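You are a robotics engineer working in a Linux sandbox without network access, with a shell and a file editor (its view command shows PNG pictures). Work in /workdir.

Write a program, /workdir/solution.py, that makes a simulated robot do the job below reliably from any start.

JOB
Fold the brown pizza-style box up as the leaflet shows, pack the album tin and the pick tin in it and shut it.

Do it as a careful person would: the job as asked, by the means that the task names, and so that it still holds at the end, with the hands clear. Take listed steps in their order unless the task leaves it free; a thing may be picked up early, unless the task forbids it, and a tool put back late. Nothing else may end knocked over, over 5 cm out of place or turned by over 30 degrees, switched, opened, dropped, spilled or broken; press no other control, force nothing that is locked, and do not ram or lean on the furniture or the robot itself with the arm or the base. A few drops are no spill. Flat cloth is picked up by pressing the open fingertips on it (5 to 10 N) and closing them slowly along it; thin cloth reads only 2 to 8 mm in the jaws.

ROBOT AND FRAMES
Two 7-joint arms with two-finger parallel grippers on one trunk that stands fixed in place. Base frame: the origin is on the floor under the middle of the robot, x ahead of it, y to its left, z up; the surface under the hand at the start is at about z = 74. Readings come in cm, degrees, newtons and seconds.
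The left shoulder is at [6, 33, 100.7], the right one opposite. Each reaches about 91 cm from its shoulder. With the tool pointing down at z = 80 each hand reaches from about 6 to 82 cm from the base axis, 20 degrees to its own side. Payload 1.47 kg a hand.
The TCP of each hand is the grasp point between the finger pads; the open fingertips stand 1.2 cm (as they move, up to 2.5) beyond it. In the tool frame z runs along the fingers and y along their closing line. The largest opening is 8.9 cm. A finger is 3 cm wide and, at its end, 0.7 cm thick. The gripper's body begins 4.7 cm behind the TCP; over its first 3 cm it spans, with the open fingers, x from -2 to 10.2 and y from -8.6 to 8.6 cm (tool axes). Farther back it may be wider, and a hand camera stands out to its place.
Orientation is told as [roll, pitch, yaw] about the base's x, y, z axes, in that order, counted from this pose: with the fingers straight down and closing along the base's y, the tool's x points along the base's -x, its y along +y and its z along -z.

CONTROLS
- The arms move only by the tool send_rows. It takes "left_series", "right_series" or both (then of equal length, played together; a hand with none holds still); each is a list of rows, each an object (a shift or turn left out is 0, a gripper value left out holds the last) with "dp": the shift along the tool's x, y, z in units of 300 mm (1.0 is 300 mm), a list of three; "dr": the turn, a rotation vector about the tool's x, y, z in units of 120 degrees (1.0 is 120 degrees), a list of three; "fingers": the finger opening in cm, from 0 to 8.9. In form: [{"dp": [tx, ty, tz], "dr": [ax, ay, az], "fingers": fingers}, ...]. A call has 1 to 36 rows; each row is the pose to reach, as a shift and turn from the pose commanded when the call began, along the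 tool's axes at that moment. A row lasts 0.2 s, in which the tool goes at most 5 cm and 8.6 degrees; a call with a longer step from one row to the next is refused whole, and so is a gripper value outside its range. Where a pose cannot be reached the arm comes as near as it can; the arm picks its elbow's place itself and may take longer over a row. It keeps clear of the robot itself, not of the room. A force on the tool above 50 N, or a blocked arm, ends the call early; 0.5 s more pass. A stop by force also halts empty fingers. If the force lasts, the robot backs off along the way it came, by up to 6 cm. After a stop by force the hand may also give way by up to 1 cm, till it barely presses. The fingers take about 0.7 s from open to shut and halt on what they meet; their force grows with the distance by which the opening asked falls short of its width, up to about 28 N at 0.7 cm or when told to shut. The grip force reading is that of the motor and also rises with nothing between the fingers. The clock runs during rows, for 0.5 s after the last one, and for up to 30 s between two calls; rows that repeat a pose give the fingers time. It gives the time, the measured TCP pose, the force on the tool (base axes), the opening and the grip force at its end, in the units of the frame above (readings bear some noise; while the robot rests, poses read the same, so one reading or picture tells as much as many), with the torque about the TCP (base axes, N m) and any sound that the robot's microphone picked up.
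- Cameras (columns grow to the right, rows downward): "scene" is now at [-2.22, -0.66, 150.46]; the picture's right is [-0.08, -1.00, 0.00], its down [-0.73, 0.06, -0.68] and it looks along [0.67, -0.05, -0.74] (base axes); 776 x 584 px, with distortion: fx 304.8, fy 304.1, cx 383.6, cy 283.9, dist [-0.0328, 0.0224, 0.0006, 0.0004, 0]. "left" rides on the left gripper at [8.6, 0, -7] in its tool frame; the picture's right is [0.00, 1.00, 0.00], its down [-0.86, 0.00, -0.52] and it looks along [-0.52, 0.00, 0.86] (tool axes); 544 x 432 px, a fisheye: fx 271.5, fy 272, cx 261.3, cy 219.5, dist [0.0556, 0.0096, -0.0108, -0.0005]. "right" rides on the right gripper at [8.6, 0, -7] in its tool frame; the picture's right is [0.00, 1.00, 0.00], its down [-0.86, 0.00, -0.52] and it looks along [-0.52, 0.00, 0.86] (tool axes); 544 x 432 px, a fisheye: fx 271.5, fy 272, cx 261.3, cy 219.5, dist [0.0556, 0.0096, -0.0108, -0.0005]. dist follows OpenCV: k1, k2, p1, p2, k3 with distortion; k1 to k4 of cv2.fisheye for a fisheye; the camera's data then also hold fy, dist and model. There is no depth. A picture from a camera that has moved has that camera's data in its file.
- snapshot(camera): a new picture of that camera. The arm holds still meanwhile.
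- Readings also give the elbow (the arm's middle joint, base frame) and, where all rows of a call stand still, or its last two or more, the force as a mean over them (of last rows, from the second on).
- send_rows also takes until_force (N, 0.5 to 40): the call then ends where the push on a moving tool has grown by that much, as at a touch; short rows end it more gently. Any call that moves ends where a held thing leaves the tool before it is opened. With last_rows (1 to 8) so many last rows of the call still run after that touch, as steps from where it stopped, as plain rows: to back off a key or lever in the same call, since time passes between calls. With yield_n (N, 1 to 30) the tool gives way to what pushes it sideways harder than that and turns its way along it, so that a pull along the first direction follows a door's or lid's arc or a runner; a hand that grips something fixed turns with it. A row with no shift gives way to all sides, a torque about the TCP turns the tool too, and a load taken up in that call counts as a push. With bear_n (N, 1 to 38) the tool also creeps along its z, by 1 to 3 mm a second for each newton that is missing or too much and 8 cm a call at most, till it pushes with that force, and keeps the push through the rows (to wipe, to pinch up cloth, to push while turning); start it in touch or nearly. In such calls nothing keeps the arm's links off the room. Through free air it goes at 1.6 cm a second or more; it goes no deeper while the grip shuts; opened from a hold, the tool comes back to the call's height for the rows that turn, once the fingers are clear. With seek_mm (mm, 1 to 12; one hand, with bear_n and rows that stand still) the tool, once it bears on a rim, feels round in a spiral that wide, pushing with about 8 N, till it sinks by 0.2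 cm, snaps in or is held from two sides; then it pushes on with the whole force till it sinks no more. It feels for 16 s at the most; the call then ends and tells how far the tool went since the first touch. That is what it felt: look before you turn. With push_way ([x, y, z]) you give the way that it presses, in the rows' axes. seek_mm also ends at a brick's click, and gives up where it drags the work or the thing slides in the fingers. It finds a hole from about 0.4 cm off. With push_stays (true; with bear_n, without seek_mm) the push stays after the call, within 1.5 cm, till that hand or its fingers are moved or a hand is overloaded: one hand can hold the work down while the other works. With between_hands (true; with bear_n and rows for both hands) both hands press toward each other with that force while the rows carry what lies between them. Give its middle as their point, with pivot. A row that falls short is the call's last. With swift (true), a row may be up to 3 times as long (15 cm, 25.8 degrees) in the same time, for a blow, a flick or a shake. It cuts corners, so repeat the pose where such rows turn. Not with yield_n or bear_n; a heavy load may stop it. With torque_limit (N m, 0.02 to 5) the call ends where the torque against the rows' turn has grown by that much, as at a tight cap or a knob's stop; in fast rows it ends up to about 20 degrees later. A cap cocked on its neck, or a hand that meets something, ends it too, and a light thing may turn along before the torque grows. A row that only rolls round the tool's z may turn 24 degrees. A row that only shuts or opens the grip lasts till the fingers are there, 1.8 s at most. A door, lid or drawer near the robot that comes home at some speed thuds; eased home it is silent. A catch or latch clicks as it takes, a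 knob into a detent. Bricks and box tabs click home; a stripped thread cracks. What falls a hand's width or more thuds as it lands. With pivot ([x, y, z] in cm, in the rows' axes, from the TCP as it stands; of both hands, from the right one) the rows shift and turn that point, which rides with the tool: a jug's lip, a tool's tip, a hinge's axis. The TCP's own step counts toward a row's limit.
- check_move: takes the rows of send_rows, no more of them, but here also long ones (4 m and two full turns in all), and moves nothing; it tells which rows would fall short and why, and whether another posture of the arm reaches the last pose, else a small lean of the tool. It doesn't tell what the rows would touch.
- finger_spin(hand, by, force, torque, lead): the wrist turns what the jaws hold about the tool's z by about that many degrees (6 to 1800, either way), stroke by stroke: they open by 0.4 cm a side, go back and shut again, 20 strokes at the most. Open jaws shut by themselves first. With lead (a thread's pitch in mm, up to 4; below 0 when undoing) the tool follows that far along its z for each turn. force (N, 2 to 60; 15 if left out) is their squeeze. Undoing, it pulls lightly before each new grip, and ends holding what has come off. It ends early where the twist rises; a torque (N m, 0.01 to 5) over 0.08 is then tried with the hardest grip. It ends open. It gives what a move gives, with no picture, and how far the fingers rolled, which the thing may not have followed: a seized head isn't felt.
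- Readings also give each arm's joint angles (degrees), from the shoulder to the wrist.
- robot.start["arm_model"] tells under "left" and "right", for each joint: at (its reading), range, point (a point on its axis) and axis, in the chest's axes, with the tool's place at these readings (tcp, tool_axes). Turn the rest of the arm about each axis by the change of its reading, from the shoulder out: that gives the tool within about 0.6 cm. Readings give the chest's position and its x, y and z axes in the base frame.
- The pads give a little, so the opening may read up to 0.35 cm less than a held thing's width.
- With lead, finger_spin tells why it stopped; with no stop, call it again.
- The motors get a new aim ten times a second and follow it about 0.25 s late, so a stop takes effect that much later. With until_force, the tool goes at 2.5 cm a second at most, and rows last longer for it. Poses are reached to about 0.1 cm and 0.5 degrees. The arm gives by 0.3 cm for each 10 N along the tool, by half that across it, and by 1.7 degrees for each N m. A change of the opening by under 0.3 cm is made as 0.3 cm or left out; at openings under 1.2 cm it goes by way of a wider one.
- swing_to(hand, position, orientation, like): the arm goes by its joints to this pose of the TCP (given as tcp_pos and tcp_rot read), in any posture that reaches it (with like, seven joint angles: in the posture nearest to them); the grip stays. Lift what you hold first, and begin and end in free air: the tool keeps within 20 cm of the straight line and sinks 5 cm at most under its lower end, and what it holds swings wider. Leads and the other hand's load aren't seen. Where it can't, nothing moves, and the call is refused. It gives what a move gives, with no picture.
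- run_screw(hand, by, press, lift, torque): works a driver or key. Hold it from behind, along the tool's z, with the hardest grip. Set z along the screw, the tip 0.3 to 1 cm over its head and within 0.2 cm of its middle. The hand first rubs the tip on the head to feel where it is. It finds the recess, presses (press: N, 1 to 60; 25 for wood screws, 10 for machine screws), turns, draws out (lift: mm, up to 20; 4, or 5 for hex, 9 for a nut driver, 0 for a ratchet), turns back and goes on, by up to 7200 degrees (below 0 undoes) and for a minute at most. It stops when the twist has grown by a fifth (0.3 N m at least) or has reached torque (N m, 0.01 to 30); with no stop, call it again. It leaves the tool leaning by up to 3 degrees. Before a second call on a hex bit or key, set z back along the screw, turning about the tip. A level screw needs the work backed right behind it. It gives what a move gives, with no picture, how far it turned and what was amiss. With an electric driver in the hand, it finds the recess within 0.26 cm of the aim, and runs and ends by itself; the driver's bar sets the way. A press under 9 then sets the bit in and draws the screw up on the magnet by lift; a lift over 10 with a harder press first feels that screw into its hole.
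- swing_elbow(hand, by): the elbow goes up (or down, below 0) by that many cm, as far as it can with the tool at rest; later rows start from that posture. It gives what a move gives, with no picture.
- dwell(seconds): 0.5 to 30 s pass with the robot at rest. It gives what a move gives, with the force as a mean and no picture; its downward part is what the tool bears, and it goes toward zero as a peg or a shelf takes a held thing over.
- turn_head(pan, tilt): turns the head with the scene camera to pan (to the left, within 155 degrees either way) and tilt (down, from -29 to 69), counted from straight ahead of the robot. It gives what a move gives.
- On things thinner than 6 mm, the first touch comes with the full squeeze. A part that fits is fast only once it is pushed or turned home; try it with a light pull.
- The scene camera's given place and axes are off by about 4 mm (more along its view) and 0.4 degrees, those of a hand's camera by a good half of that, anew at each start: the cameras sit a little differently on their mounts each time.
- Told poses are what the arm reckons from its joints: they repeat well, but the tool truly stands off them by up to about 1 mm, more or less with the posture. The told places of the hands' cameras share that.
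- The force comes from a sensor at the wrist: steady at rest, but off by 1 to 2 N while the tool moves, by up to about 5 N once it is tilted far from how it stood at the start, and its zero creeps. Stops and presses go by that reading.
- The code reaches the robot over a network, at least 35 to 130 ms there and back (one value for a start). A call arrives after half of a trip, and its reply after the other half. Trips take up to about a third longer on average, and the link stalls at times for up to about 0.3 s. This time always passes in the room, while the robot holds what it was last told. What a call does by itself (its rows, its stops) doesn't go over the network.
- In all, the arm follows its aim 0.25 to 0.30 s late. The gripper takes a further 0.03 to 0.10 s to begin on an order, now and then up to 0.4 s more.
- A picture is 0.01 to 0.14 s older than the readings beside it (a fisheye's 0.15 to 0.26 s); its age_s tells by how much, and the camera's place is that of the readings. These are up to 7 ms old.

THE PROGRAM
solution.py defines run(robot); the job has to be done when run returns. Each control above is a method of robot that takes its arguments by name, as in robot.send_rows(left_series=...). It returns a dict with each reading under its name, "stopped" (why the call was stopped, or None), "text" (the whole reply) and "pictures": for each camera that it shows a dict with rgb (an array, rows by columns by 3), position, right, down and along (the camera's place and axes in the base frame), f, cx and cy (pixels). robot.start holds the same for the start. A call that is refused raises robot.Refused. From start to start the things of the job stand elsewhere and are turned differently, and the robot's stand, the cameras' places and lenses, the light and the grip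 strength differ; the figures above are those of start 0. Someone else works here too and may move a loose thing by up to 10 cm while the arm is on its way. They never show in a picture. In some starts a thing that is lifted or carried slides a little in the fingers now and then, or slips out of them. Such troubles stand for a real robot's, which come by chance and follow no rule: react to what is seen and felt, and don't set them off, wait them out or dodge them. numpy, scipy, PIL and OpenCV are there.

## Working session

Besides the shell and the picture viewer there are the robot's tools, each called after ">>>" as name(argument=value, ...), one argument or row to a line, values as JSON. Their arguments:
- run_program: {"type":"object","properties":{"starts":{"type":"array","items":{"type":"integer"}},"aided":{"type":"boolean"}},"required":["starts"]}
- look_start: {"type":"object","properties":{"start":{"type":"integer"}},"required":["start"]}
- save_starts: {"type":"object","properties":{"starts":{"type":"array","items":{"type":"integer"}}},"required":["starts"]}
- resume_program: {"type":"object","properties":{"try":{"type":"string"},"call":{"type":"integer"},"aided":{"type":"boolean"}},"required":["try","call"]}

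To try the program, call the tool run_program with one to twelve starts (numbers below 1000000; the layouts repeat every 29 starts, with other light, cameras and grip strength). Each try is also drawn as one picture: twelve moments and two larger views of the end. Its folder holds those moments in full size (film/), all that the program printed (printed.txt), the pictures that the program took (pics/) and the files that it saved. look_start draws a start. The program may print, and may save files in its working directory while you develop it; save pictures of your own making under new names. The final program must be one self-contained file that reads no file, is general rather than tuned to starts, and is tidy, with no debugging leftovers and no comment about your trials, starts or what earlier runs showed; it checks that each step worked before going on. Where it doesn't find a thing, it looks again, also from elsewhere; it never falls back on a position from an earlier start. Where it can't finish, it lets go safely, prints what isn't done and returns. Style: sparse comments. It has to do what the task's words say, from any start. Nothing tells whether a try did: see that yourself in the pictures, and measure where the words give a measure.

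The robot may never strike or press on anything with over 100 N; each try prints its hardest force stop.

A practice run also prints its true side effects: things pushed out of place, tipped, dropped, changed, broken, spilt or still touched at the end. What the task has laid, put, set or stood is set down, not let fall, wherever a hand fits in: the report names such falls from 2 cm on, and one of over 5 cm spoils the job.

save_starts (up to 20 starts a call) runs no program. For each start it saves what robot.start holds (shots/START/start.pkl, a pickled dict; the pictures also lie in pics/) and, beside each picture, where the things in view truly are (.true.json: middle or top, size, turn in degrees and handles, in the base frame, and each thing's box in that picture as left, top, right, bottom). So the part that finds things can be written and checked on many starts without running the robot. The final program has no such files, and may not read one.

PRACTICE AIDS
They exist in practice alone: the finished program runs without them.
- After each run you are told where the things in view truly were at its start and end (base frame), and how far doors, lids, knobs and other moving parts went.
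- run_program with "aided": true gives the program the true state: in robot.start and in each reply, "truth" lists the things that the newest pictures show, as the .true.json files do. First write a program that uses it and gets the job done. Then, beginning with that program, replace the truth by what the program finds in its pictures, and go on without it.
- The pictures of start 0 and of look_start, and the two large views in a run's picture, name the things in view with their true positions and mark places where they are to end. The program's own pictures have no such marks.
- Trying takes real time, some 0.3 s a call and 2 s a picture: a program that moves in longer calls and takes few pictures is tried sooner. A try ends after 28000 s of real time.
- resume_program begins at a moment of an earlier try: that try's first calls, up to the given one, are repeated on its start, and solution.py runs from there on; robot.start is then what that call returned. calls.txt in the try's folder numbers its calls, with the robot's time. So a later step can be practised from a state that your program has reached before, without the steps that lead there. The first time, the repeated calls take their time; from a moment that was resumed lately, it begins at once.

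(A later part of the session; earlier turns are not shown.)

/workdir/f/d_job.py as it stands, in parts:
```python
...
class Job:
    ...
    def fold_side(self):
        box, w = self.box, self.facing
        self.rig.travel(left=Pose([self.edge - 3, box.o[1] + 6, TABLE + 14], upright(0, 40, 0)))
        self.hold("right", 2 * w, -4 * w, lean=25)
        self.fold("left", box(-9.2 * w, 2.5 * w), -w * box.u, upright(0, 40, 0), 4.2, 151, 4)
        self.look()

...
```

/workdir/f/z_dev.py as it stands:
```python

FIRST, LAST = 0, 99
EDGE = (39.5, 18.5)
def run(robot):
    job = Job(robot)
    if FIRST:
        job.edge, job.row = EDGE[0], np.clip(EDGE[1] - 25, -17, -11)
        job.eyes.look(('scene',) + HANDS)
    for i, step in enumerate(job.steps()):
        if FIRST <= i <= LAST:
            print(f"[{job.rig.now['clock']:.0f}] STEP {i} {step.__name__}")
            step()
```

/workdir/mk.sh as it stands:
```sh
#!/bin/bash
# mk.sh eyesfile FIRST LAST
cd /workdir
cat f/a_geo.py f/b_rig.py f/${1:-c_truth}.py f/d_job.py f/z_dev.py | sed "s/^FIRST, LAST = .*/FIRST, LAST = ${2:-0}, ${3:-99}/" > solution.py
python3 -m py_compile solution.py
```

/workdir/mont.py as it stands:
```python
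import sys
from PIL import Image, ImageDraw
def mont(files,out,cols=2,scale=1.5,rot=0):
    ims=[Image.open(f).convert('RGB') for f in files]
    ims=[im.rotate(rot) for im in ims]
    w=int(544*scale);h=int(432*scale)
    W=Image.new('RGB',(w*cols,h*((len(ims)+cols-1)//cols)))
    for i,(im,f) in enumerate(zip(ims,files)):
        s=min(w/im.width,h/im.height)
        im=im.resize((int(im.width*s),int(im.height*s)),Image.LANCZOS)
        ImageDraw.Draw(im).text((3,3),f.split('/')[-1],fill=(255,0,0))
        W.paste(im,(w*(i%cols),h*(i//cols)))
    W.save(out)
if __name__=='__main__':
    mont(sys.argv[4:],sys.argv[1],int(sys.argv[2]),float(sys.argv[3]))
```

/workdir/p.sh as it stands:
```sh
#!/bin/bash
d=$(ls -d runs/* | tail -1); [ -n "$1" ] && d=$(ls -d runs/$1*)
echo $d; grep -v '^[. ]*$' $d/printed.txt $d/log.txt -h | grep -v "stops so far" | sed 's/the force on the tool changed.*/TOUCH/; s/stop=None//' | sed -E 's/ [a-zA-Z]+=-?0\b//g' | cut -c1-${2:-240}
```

```bash
cd /workdir && ./p.sh "" 170;  python3 mont.py v.png 2 1.3 $(ls runs/042_start0/pics/*right.png | tail -2)
```

```text
runs/042_start0
[87] LOOK1 46.70 -10.90 177.1 rs=80
clock: 87.4
left_tcp_pos: [30.67, -7.62, 73.15]
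left_tcp_rot: [-0.3, 40.0, 179.8]
left_wrist_force: [0.3, -0.4, -0.9]
left_wrist_torque: [0.04, -0.06, 0.03]
left_width: 0.0
left_finger_force: 22.6
left_joint angles: [36.6, 32.4, 35.1, 129.6, -90.9, 53.2, 143.8]
left_elbow: [19.7, 19.11, 123.12]
right_tcp_pos: [48.45, -16.11, 76.55]
right_tcp_rot: [-24.9, 0.2, -179.8]
right_wrist_force: [-5.7, -2.9, 16.5]
right_still pressing with: 15
right_wrist_torque: [0.15, 0.17, 0.07]
right_width: 0.0
right_finger_force: 22.3
right_joint angles: [11.5, 18.0, 4.0, 133.8, 49.2, 30.6, -28.5]
right_elbow: [19.7, -29.79, 126.91]
left joints allow a turn about the tool's z of: [320.0, -30.0]
chest position: [-0.04, -0.0, 100.7]
chest axes: [[1.0, 0.0, 0.0004], [0.0, 1.0, 0.0], [-0.0004, 0.0, 1.0]]
head pan, tilt: [-4.7, 47.5]
   [91] l F[-3.7, 1.2, -2.6] w0.0 j3,4=38,131 | 47.00 -10.80 176.6 ls=52
     R [-1.1 -0.8 14.9] [48.72, -16.06, 76.55] [32.42, -7.76, 78.57] None
   [93] l F[-3.4, 0.6, 0.3] w0.0 j3,4=36,129 | 47.00 -10.80 176.6 ls=92
     R [-0.7 -0.8 14.4] [48.73, -16.06, 76.55] [35.3, -8.06, 79.42] None
   [95] l F[-2.8, 0.0, -1.3] w0.0 j3,4=35,127 | 47.10 -10.80 176.6 ls=113
     R [-0.4 -0.6 14.4] [48.76, -16.06, 76.55] [37.16, -8.15, 79.7] None
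   [96] l F[-1.7, -0.9, 1.2] w0.0 j3,4=34,126 | 47.10 -10.80 176.6 ls=124
     R [-0.5 -0.6 14.5] [48.76, -16.06, 76.55] [38.49, -8.16, 79.76] None
   [96] l F[-2.0, -0.3, -0.2] w0.0 j3,4=34,126 | 47.10 -10.80 176.6 ls=131
     R [-0.4 -0.7 14.5] [48.76, -16.06, 76.55] [39.07, -8.08, 79.5] None
   [97] l F[-3.5, 0.6, 0.2] w0.0 j3,4=34,125 | 47.10 -10.80 176.6 ls=135
     R [-0.1 -0.6 14.2] [48.76, -16.06, 76.55] [39.6, -8.14, 79.4] None
   [98] l F[-5.4, 0.8, 0.9] w0.0 j3,4=33,124 | 47.10 -10.80 176.6 lbe=-5 lfe=-5 ls=137
     R [ 0.4 -0.6 13.8] [48.79, -16.06, 76.55] [39.95, -8.24, 79.4] None
   [99] l F[-7.4, 1.2, 2.1] w0.0 j3,4=33,124 | 47.20 -10.80 176.0 lbe=-10 lfe=-10 ls=140
     R [ 1.3 -0.7 14.8] [48.82, -16.07, 76.55] [40.24, -8.29, 79.28] None
```

View /workdir/v.png

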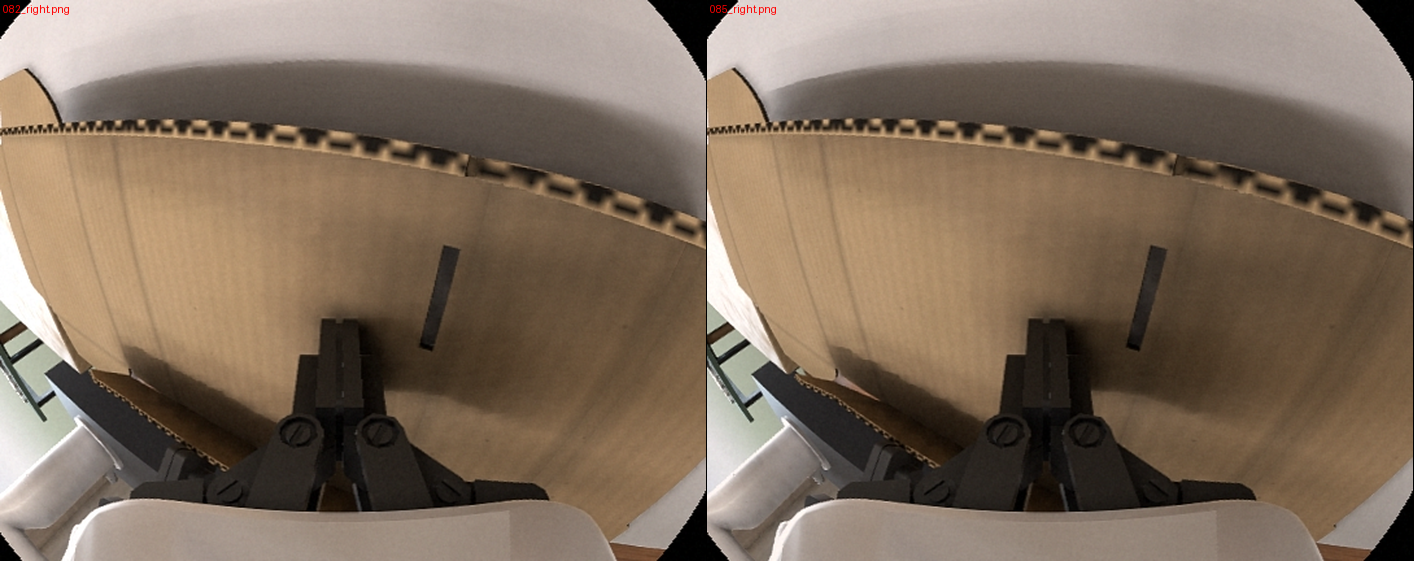

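```bash
cd /workdir && sed -i 's/4.2, 151, 4)/4.2, 142, 5)/' f/d_job.py && ./mk.sh
```

```text
(no output)
```

>>> run_program(
  starts=[0],
  aided=true,
)

```text
start 0: the program crashed; ended at 326 s after 199 calls; force stops 1, the hardest at 50 N; side effects: mailer roll is still touched; picture: runs/043_start0/film.png
truly, at the start (base frame, cm): brown pizza-style box middle [61.2, -7.5, 74.1], turned -179.0 degrees; album tin middle [82.6, 0.3, 74.9], turned -102.0 degrees; brown pizza-style box inside top [61.2, -7.6, 74.3], turned -179.0 degrees; pick tin middle [81.2, -20.4, 74.8], turned 120.0 degrees; brown pizza-style box right lid wing middle [50.7, -28.1, 74.1], turned to 0.0 degrees (shut 90.0, open 0.0); brown pizza-style box right back ear middle [49.5, -17.9, 74.1], turned to 0.0 degrees (shut 90.0, open 0.0); brown pizza-style box right front ear middle [49.2, 2.6, 74.1], turned to -0.0 degrees (shut 90.0, open 0.0); brown pizza-style box lid middle [61.4, -27.6, 74.1], turned to 0.0 degrees (shut 90.0, open 0.0); brown pizza-style box inner wall middle [61.0, 8.8, 74.1], turned to -0.0 degrees (shut 90.0, open 0.0); brown pizza-style box wall top middle [61.0, 5.8, 74.1], turned to -0.0 degrees (shut 90.0, open 0.0); brown pizza-style box lid flap middle [61.5, -36.9, 74.1], turned to 0.0 degrees (shut 90.0, open 0.0); brown pizza-style box front wall middle [61.0, 2.9, 74.1], turned to -0.0 degrees (shut 90.0, open 0.0); brown pizza-style box back wall middle [61.3, -17.8, 74.1], turned to -0.0 degrees (shut 90.0, open 0.0); brown pizza-style box right side middle [49.3, -7.6, 74.1], turned to -0.0 degrees (shut 90.0, open 0.0); brown pizza-style box left lid wing middle [72.1, -27.8, 74.1], turned to 0.0 degrees (shut 90.0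, open 0.0); brown pizza-style box left front ear middle [72.8, 2.9, 74.1], turned to -0.0 degrees (shut 90.0, open 0.0)
truly, at the end (base frame, cm): brown pizza-style box middle [47.7, -11.2, 74.1], turned -4.0 degrees; album tin middle [82.6, 0.3, 74.9], turned -102.0 degrees; brown pizza-style box inside top [47.7, -11.0, 74.3], turned -4.0 degrees; pick tin middle [81.2, -20.4, 74.8], turned 120.0 degrees; brown pizza-style box wall top middle [47.1, -18.5, 79.5], turned to 81.2 degrees (shut 90.0, open 0.0); brown pizza-style box inner wall middle [47.2, -18.2, 76.9], turned to 97.9 degrees (shut 90.0, open 0.0); brown pizza-style box front wall middle [47.1, -18.9, 76.8], turned to 89.5 degrees (shut 90.0, open 0.0); brown pizza-style box lid middle [49.1, 8.9, 74.1], turned to 0.0 degrees (shut 90.0, open 0.0); brown pizza-style box right front ear middle [53.4, -19.0, 76.9], turned to 89.6 degrees (shut 90.0, open 0.0); brown pizza-style box left lid wing middle [40.5, 9.8, 76.2], turned to 89.9 degrees (shut 90.0, open 0.0); brown pizza-style box left side middle [38.5, -10.5, 76.8], turned to 88.9 degrees (shut 90.0, open 0.0); brown pizza-style box lid flap middle [49.8, 18.2, 74.2], turned to 0.5 degrees (shut 90.0, open 0.0); brown pizza-style box right side middle [56.9, -11.9, 76.8], turned to 88.9 degrees (shut 90.0, open 0.0); brown pizza-style box back wall middle [48.4, -0.9, 74.1], turned to -0.0 degrees (shut 90.0, open 0.0); brown pizza-style box left back ear middle [42.0, -3.5, 76.9], turned to 91.1 degrees (shut 90.0, open 0.0); brown pizza-style box right lid wing middle [59.9, 8.4, 74.2], turned to 0.2 degrees (shut 90.0, open 0.0)
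truly, parts that move: brown pizza-style box right lid wing turns from 90 (shut) to 0 (open) degrees: 0 at the start, 0 to 0.3 on the way, 0.2 at the end; brown pizza-style box right back ear turns from 90 (shut) to 0 (open) degrees: 0 at the start, -2.4 to 152.9 on the way, 88.3 at the end; brown pizza-style box right front ear turns from 90 (shut) to 0 (open) degrees: -0 at the start, -2.4 to 144.6 on the way, 89.6 at the end; brown pizza-style box lid turns from 90 (shut) to 0 (open) degrees: 0 at the start, -0.1 to 0 on the way, 0 at the end; brown pizza-style box inner wall turns from 90 (shut) to 0 (open) degrees: -0 at the start, -0 to 108.9 on the way, 97.9 at the end; brown pizza-style box wall top turns from 90 (shut) to 0 (open) degrees: -0 at the start, -0 to 112 on the way, 81.2 at the end; brown pizza-style box lid flap turns from 90 (shut) to 0 (open) degrees: 0 at the start, 0 to 0.6 on the way, 0.5 at the end; brown pizza-style box front wall turns from 90 (shut) to 0 (open) degrees: -0 at the start, -0 to 92.1 on the way, 89.5 at the end
Traceback (most recent call last):
  File "solution.py", line 626, in run
    step()
    ~~~~^^
  File "solution.py", line 610, in <lambda>
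    lambda: self.bring(Frame(self.edge + 7, 10, -6)), self.fold_wing, self.fold_flap, self.raise_back,
            ~~~~~~~~~~^^^^^^^^^^^^^^^^^^^^^^^^^^^^^^
  File "solution.py", line 415, in bring
    (self.carry if self.eyes.fold["side", -self.facing] > 60 else self.drag)(goal)
    ~~~~~~~~~~~~~~~~~~~~~~~~~~~~~~~~~~~~~~~~~~~~~~~~~~~~~~~~~~~~~~~~~~~~~~~~^^^^^^
  File "solution.py", line 380, in drag
    rig.travel(**{h: at(p, R, [0, 0, reach(8.9)], 8.9) for h, p in zip(HANDS, spots)})
    ~~~~~~~~~~^^^^^^^^^^^^^^^^^^^^^^^^^^^^^^^^^^^^^^^^^^^^^^^^^^^^^^^^^^^^^^^^^^^^^^^^
  File "solution.py", line 200, in travel
    raise Trouble(f"a hand was stopped on its way: {stop}")
<run_path>.Trouble: a hand was stopped on its way: stopped in row 7 (right hand): the force on the tool passed its limit at 50 N (the readings are from after the stop); the commanded pose is now the measured one
```

```bash
cd /workdir && cat > p.sh <<'E'
#!/bin/bash
d=$(ls -d runs/* | tail -1); [ -n "$1" ] && d=$(ls -d runs/$1*)
echo $d; (cat $d/log.txt; tail -n 2 $d/printed.txt) 2>/dev/null | grep -v '^[. ]*$' | grep -v "stops so far" | sed 's/the force on the tool changed.*/TOUCH/' | cut -c1-${2:-200}
E
./p.sh
```

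```text
runs/043_start0
[0] STEP 0 survey
[8] LOOK1 61.20 -7.50 0.6 
[8] STEP 1 sides
[19] LOOK2 51.90 -5.80 0.0 
[28] LOOK3 50.20 -5.40 0.0 
   [50] l F[-3.4, -0.2, 0.2] w0.0 j3,4=22,130 | 50.70 -5.30 -0.6 rbe=-2 rfe=-2 rs=136
[56] LOOK4 50.60 -5.40 -0.6 rs=79
[79] LOOK5 46.60 -11.20 177.1 rs=79
   [99] l F[-3.9, 0.0, 0.4] w0.0 j3,4=36,124 | 47.00 -11.10 176.6 lbe=-4 lfe=-4 ls=136
[107] LOOK6 46.90 -11.20 176.6 rs=79
[107] STEP 2 <lambda>
   [125] r F[0.8, -1.0, 0.3] w0.0 j3,4=14,145 | 47.00 -11.40 176.6 lfe=148 ls=80
   [140] r F[-0.2, -0.6, 0.4] w0.0 j3,4=9,124 | 47.10 -11.40 176.6 lfe=85 ls=75 rfe=144
[147] LOOK7 47.00 -11.30 176.6 lfe=85 rfe=83 rs=75
[147] STEP 3 <lambda>
   [163] l F[0.8, 0.3, -0.1] w0.0 j3,4=18,114 | 47.20 -11.30 176.0 lbe=158 ls=77
   [178] l F[-0.3, 0.3, -0.3] w0.0 j3,4=14,88 | 47.20 -11.30 176.0 lbe=91 ls=76 rbe=153 rs=77
[184] LOOK8 47.10 -11.30 176.0 lbe=91 lfe=85 rbe=88 rfe=83 rs=76
[184] STEP 4 <lambda>
[194] LOOK9 46.80 -11.10 176.6 lbe=91 lfe=85 rbe=88 rfe=83 rs=76
[194] STEP 5 raise_front
   [213] r F[-1.6, -5.5, 0.0] w0.0 j3,4=-0,158 | 47.10 -11.40 176.6 iw=9 ls=76 wt=112
[221] LOOK10 47.00 -11.30 176.6 lbe=91 lfe=85 rbe=88 rfe=83 rs=76 wt=62
   [239] r F[0.4, -4.7, -2.4] w0.0 j3,4=3,158 | 47.20 -11.40 176.0 bw=2 fw=86 lfe=97 ls=76 rfe=97 wt=56
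[249] LOOK11 47.10 -11.30 176.0 fw=45 lbe=91 lfe=85 rbe=88 rfe=83 rs=76 wt=56
[249] STEP 6 roll_front
   [259] r F[0.3, -1.2, 0.3] w8.77 j3,4=-2,137 | 47.20 -11.50 176.0 ls=76 wt=62
   [261] r F[0.6, -2.0, -1.3] w8.81 j3,4=-1,138 | 47.30 -11.50 176.0 fw=64 ls=76 wt=62
   [262] r F[0.5, -4.4, -2.2] w8.87 j3,4=-0,138 | 47.30 -11.50 176.0 fw=85 lfe=96 ls=76 rfe=96
   [264] r F[-0.1, -3.3, 1.8] w5.85 j3,4=-1,138 | 47.30 -11.50 176.0 fw=87 lfe=96 ls=77 rfe=96 wt=53
   [266] r F[0.7, -2.5, 1.0] w5.07 j3,4=1,139 | 47.30 -11.50 176.0 fw=89 lfe=104 ls=79 rfe=104 rs=79 wt=64
   [267] r F[-0.5, -3.3, 6.1] w4.73 j3,4=2,140 | 47.30 -11.50 176.0 fw=92 iw=7 lfe=111 ls=84 rfe=111 rs=84 wt=71
   [269] r F[-2.7, -2.8, 10.6] w4.76 j3,4=2,140 | 47.30 -11.50 176.0 fw=91 iw=15 lfe=110 ls=90 rfe=110 rs=90 wt=81
   [270] r F[-7.7, -5.0, 21.1] w4.69 j3,4=-0,139 | 47.30 -11.50 176.0 fw=91 iw=41 lfe=108 ls=90 rfe=108 rs=90 wt=66
   [274] r F[-0.7, -4.3, 3.6] w4.05 j3,4=-2,138 | 47.30 -11.50 176.0 fw=89 iw=40 lfe=90 ls=89 rfe=91 rs=89 wt=90
   [275] r F[-0.3, -4.6, 5.2] w3.6 j3,4=-3,138 | 47.30 -11.50 176.0 fw=90 iw=43 lfe=92 ls=90 rfe=92 rs=90 wt=96
   [277] r F[1.1, -4.6, 4.6] w3.2 j3,4=-4,137 | 47.30 -11.50 176.0 fw=90 iw=52 lfe=91 ls=90 rfe=91 rs=90 wt=97
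   [279] r F[-2.2, -8.0, 10.4] w2.35 j3,4=-6,136 | 47.30 -11.50 176.0 fw=90 iw=66 lfe=90 ls=90 rfe=90 rs=90 wt=93
   [280] r F[-3.2, -7.7, 12.7] w1.97 j3,4=1,140 | 47.30 -11.40 176.0 fw=89 iw=80 lfe=90 ls=89 rfe=90 rs=89 wt=85
   [282] r F[-0.8, -6.9, 7.0] w2.01 j3,4=-6,136 | 47.30 -11.40 176.0 fw=90 iw=86 lfe=91 ls=89 rfe=91 rs=89 wt=80
   [284] r F[-0.7, -6.4, 9.1] w1.53 j3,4=1,140 | 47.40 -11.40 176.0 fw=89 iw=100 lfe=90 ls=88 rfe=90 rs=88 wt=72
   [285] r F[-0.4, -7.3, 6.6] w1.43 j3,4=-6,136 | 47.40 -11.40 176.0 fw=90 iw=103 lfe=91 ls=88 rfe=91 rs=88 wt=70
   [287] r F[1.9, 0.4, 5.2] w1.53 j3,4=1,140 | 47.40 -11.40 176.0 fw=89 iw=104 lfe=90 ls=88 rfe=90 rs=88 wt=68
   [288] r F[2.2, -8.2, 1.8] w1.16 j3,4=-5,136 | 47.40 -11.40 176.0 fw=90 iw=109 lfe=91 ls=88 rfe=91 rs=88 wt=69
   [289] r F[2.8, 1.6, 2.5] w1.43 j3,4=0,140 | 47.40 -11.40 176.0 fw=90 iw=106 lfe=90 ls=88 rfe=90 rs=88 wt=68
   [291] r F[1.2, -8.3, 2.4] w0.95 j3,4=-5,136 | 47.40 -11.40 176.0 fw=90 iw=108 lfe=90 ls=88 rfe=90 rs=88 wt=72
   [292] r F[3.0, -3.7, 0.1] w0.92 j3,4=-4,137 | 47.40 -11.40 176.0 fw=90 iw=108 lfe=90 ls=88 rfe=90 rs=88 wt=72
[296] LOOK12 47.30 -11.30 176.0 fw=90 iw=99 lbe=91 lfe=90 rbe=88 rfe=90 rs=89 wt=80
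[296] STEP 7 fold_wing
   [317] r F[-2.2, -0.4, 3.2] w0.0 j3,4=30,121 | 47.60 -11.40 175.4 llw=155 ls=89
[324] LOOK13 47.50 -11.40 176.0 fw=90 iw=99 lbe=91 lfe=90 llw=90 rbe=88 rfe=90 rs=89 wt=80
[324] STEP 8 <lambda>
    raise Trouble(f"a hand was stopped on its way: {stop}")
<run_path>.Trouble: a hand was stopped on its way: stopped in row 7 (right hand): the force on the tool passed its limit at 50 N (the readings are from after the stop); the commanded pose is now the m
```

```bash
cd /workdir; cat mk.sh; wc -l f/*; cat f/a_geo.py f/b_rig.py
```

```text
#!/bin/bash
# mk.sh eyesfile FIRST LAST
cd /workdir
cat f/a_geo.py f/b_rig.py f/${1:-c_truth}.py f/d_job.py f/z_dev.py | sed "s/^FIRST, LAST = .*/FIRST, LAST = ${2:-0}, ${3:-99}/" > solution.py
python3 -m py_compile solution.py
  104 f/a_geo.py
  131 f/b_rig.py
   54 f/c_truth.py
  325 f/d_job.py
   12 f/z_dev.py
   13 f/z_x.py
  639 total
"""Folds the flat pizza-style box at the table's edge, packs the two tins and shuts the lid."""
import cv2
import numpy as np
from scipy.spatial.transform import Rotation

X, Y, Z = np.eye(3)
DOWN = np.diag([-1.0, 1.0, -1.0])
TABLE = 74.0
HANDS = ("left", "right")
SIDE = {"left": 1, "right": -1}
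TIP = np.array([0, 0, 2.45])
HALF_FINGER = 1.47


class Trouble(Exception):
    pass


def unit(v):
    return np.asarray(v, float) / np.linalg.norm(v)


def wrap(degrees, period=360):
    return (degrees + period / 2) % period - period / 2


def polar(r, degrees):
    return r * np.array([np.cos(np.radians(degrees)), np.sin(np.radians(degrees))])


def flat(heading):
    return np.append(polar(1, heading), 0)


def bearing(v):
    return np.degrees(np.arctan2(v[1], v[0]))


def turn(axis, degrees):
    return cv2.Rodrigues(unit(axis) * np.radians(degrees))[0]


def rotvec(R):
    return Rotation.from_matrix(R).as_rotvec(degrees=True)


def upright(heading, lean=0.0, towards=0.0):
    """Fingers down and camera towards heading, then the fingers swung by lean to point along towards."""
    return turn(flat(towards - 90), lean) @ turn(Z, heading + 180) @ DOWN


def reach(gap):
    """How far the fingertips stand beyond the TCP."""
    return np.interp(gap, [0, 1.2, 2, 3.5, 5, 7, 8.9], [2.43, 2.54, 2.53, 2.45, 2.28, 1.85, 1.22])


class Pose:
    def __init__(self, p, R, gap=None):
        self.p, self.R, self.gap = np.array(p, float), np.array(R, float), gap

    def shifted(self, d):
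        return Pose(self.p + d, self.R, self.gap)

    def opened(self, gap):
        return Pose(self.p, self.R, gap)


def at(point, R, local=TIP, gap=0.0):
    """The pose that puts a point of the tool at a point of the room."""
    return Pose(point - R @ np.array(local, float), R, gap)


def between(a, b, step, angle):
    w = rotvec(a.R.T @ b.R)
    n = int(max(np.linalg.norm(b.p - a.p) / step, np.linalg.norm(w) / angle) * 0.999) + 1
    gap = a.gap if b.gap is None else b.gap
    return [Pose(a.p + (b.p - a.p) * k / n, a.R @ cv2.Rodrigues(np.radians(w) * k / n)[0], gap)
            for k in range(1, n + 1)]


def glide(points, step):
    """Evenly spaced rows along a polyline of any dimension."""
    points = np.array(points, float)
    s = np.r_[0, np.cumsum(np.abs(np.diff(points, axis=0)).max(axis=1) / step)]
    return np.stack([np.interp(np.linspace(0, s[-1], int(s[-1]) + 2)[1:], s, c) for c in points.T], 1)


class Frame:
    """A place on the table. For the box, u runs across it and v towards its front wall."""

    def __init__(self, x, y, yaw):
        self.o, self.yaw, self.R = np.array([x, y, TABLE]), wrap(yaw), turn(Z, yaw)
        self.u, self.v = self.R[:, 0], self.R[:, 1]

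    def __call__(self, u, v, z=0.0):
        return self.o + self.R @ [u, v, z]

    def towards(self, other, k, spin):
        return Frame(*(self.o + (other.o - self.o) * k)[:2], self.yaw + spin * k)

    def carried(self, pose, other):
        Q = other.R @ self.R.T
        return Pose(other.o + Q @ (pose.p - self.o), Q @ pose.R, pose.gap)


class Rig:
    """Moves the arms along poses given in the base frame."""

    def __init__(self, robot):
        self.robot, self.now, self.sounds = robot, robot.start, ""
        self.aim = {h: self.pose(h) for h in HANDS}

    def pose(self, hand):
        R = Rotation.from_euler("xyz", self.now[hand + "_tcp_rot"], degrees=True).as_matrix() @ DOWN
        return Pose(self.now[hand + "_tcp_pos"], R, self.width(hand))

    def width(self, hand):
        return self.now[hand + "_width"]

    def force(self, hand):
        return np.array(self.now[hand + "_wrist_force"])

    def miss(self, hand):
        return np.linalg.norm(self.pose(hand).p - self.aim[hand].p)

    def resync(self, hand):
        self.aim[hand] = self.pose(hand).opened(self.aim[hand].gap)

    def note(self, reply):
        self.now = reply
        self.sounds += str(reply.get("heard") or "")

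    def rows(self, hand, poses):
        a = self.aim[hand]
        rows, gap = [], a.gap
        for q in poses:
            rows.append({"dp": (a.R.T @ (q.p - a.p) / 30).tolist(), "dr": (rotvec(a.R.T @ q.R) / 120).tolist()})
            if q.gap is not None and q.gap != gap:
                gap = q.gap
                rows[-1]["fingers"] = float(np.clip(gap, 0, 8.9))
        return rows

    def play(self, tracks, **options):
        """Runs the tracks together; returns why they were stopped and how many rows were done, or None."""
        n = max(len(t) for t in tracks.values())
        tracks = {h: t + t[-1:] * (n - len(t)) for h, t in tracks.items()}
        for i in range(0, n, 36):
            part = {h: t[i:i + 36] for h, t in tracks.items()}
            self.note(self.robot.send_rows(**{h + "_series": self.rows(h, t) for h, t in part.items()}, **options))
            stop = self.now["stopped"]
            for h, t in part.items():
                gap = self.aim[h].gap if t[-1].gap is None else t[-1].gap
                self.aim[h] = (self.pose(h) if stop else t[-1]).opened(gap)
            if stop:
                return stop

    def track(self, hand, poses, step=4.8, angle=8.4):
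        out = [self.aim[hand]]
        for q in poses:
            out += between(out[-1], q, step, angle)
        return out[1:]

    def attempt(self, hand, *poses, step=4.8, angle=8.4, **options):
        return self.play({hand: self.track(hand, poses, step, angle)}, **options)

    def move(self, hand, *poses, step=4.8, angle=8.4):
        """Goes through the poses; card that springs out of the jaws doesn't end the move."""
        path = self.track(hand, poses, step, angle)
        for _ in range(len(path) + 3):
            stop = self.play({hand: path[:36]})
            if stop and "left the tool" not in stop:
                raise Trouble(f"the {hand} hand was stopped: {stop}")
            if stop:
                here = self.aim[hand]
                k = int(np.argmin([np.linalg.norm(q.p - here.p) for q in path[:36]]))
                self.aim[hand] = here.opened(None)
                path = between(here, path[k], step, angle) + path[k + 1:]
            else:
                path = path[36:]
            if not path:
                return

    def grip(self, hand, gap):
        self.play({hand: [self.aim[hand].opened(gap)]})

    def wait(self, seconds):
        self.note(self.robot.dwell(seconds=seconds))

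    def travel(self, height=13, **goals):
        """Takes the hands to their goals over the top of the box."""
        tracks = {}
        for h, q in goals.items():
            a = self.aim[h]
            way = [p.shifted(Z * max(0, TABLE + height - p.p[2])) for p in (a, q)] + [q]
            if np.linalg.norm(rotvec(a.R.T @ q.R)) > 120:
                way.insert(1, Pose((way[0].p + way[1].p) / 2, upright(0)))
            tracks[h] = self.track(h, way)
        stop = self.play(tracks)
        if stop:
            raise Trouble(f"a hand was stopped on its way: {stop}")
        for h, q in goals.items():
            if self.miss(h) > 0.2:
                self.resync(h)
                self.move(h, q)
            if self.miss(h) > 0.8:
                raise Trouble(f"the {h} hand can't get to its place")

    def rise(self, *hands, height=13):
        for h in hands:
            self.resync(h)
        self.play({h: self.track(h, [self.aim[h].shifted(Z * max(0.1, TABLE + height - self.aim[h].p[2]))])
                   for h in hands})
        for h in hands:
            self.resync(h)

    def press(self, hand, force, **options):
        q = self.aim[hand]
        self.play({hand: [q] * 5}, bear_n=force, push_way=(q.R.T @ -Z).tolist(), **options)
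        self.resync(hand)

    def settle(self, hand, q):
        """Brings the arm to a pose of heading 0 with its elbow up and its wrist unwound."""
        inward = -SIDE[hand] * bearing(q.p - [6, 33 * SIDE[hand], 0])
        like = [inward, 15, 0, 105, 0, 60, inward]
        rpy = Rotation.from_matrix(q.R @ DOWN).as_euler("xyz", degrees=True)
        try:
            self.note(self.robot.swing_to(hand=hand, position=q.p.tolist(), orientation=rpy.tolist(), like=like))
        except self.robot.Refused:
            return False
        self.resync(hand)
        return True

    def wound(self, hand):
        return abs(self.now[hand + "_joint angles"][2]) > 40
```

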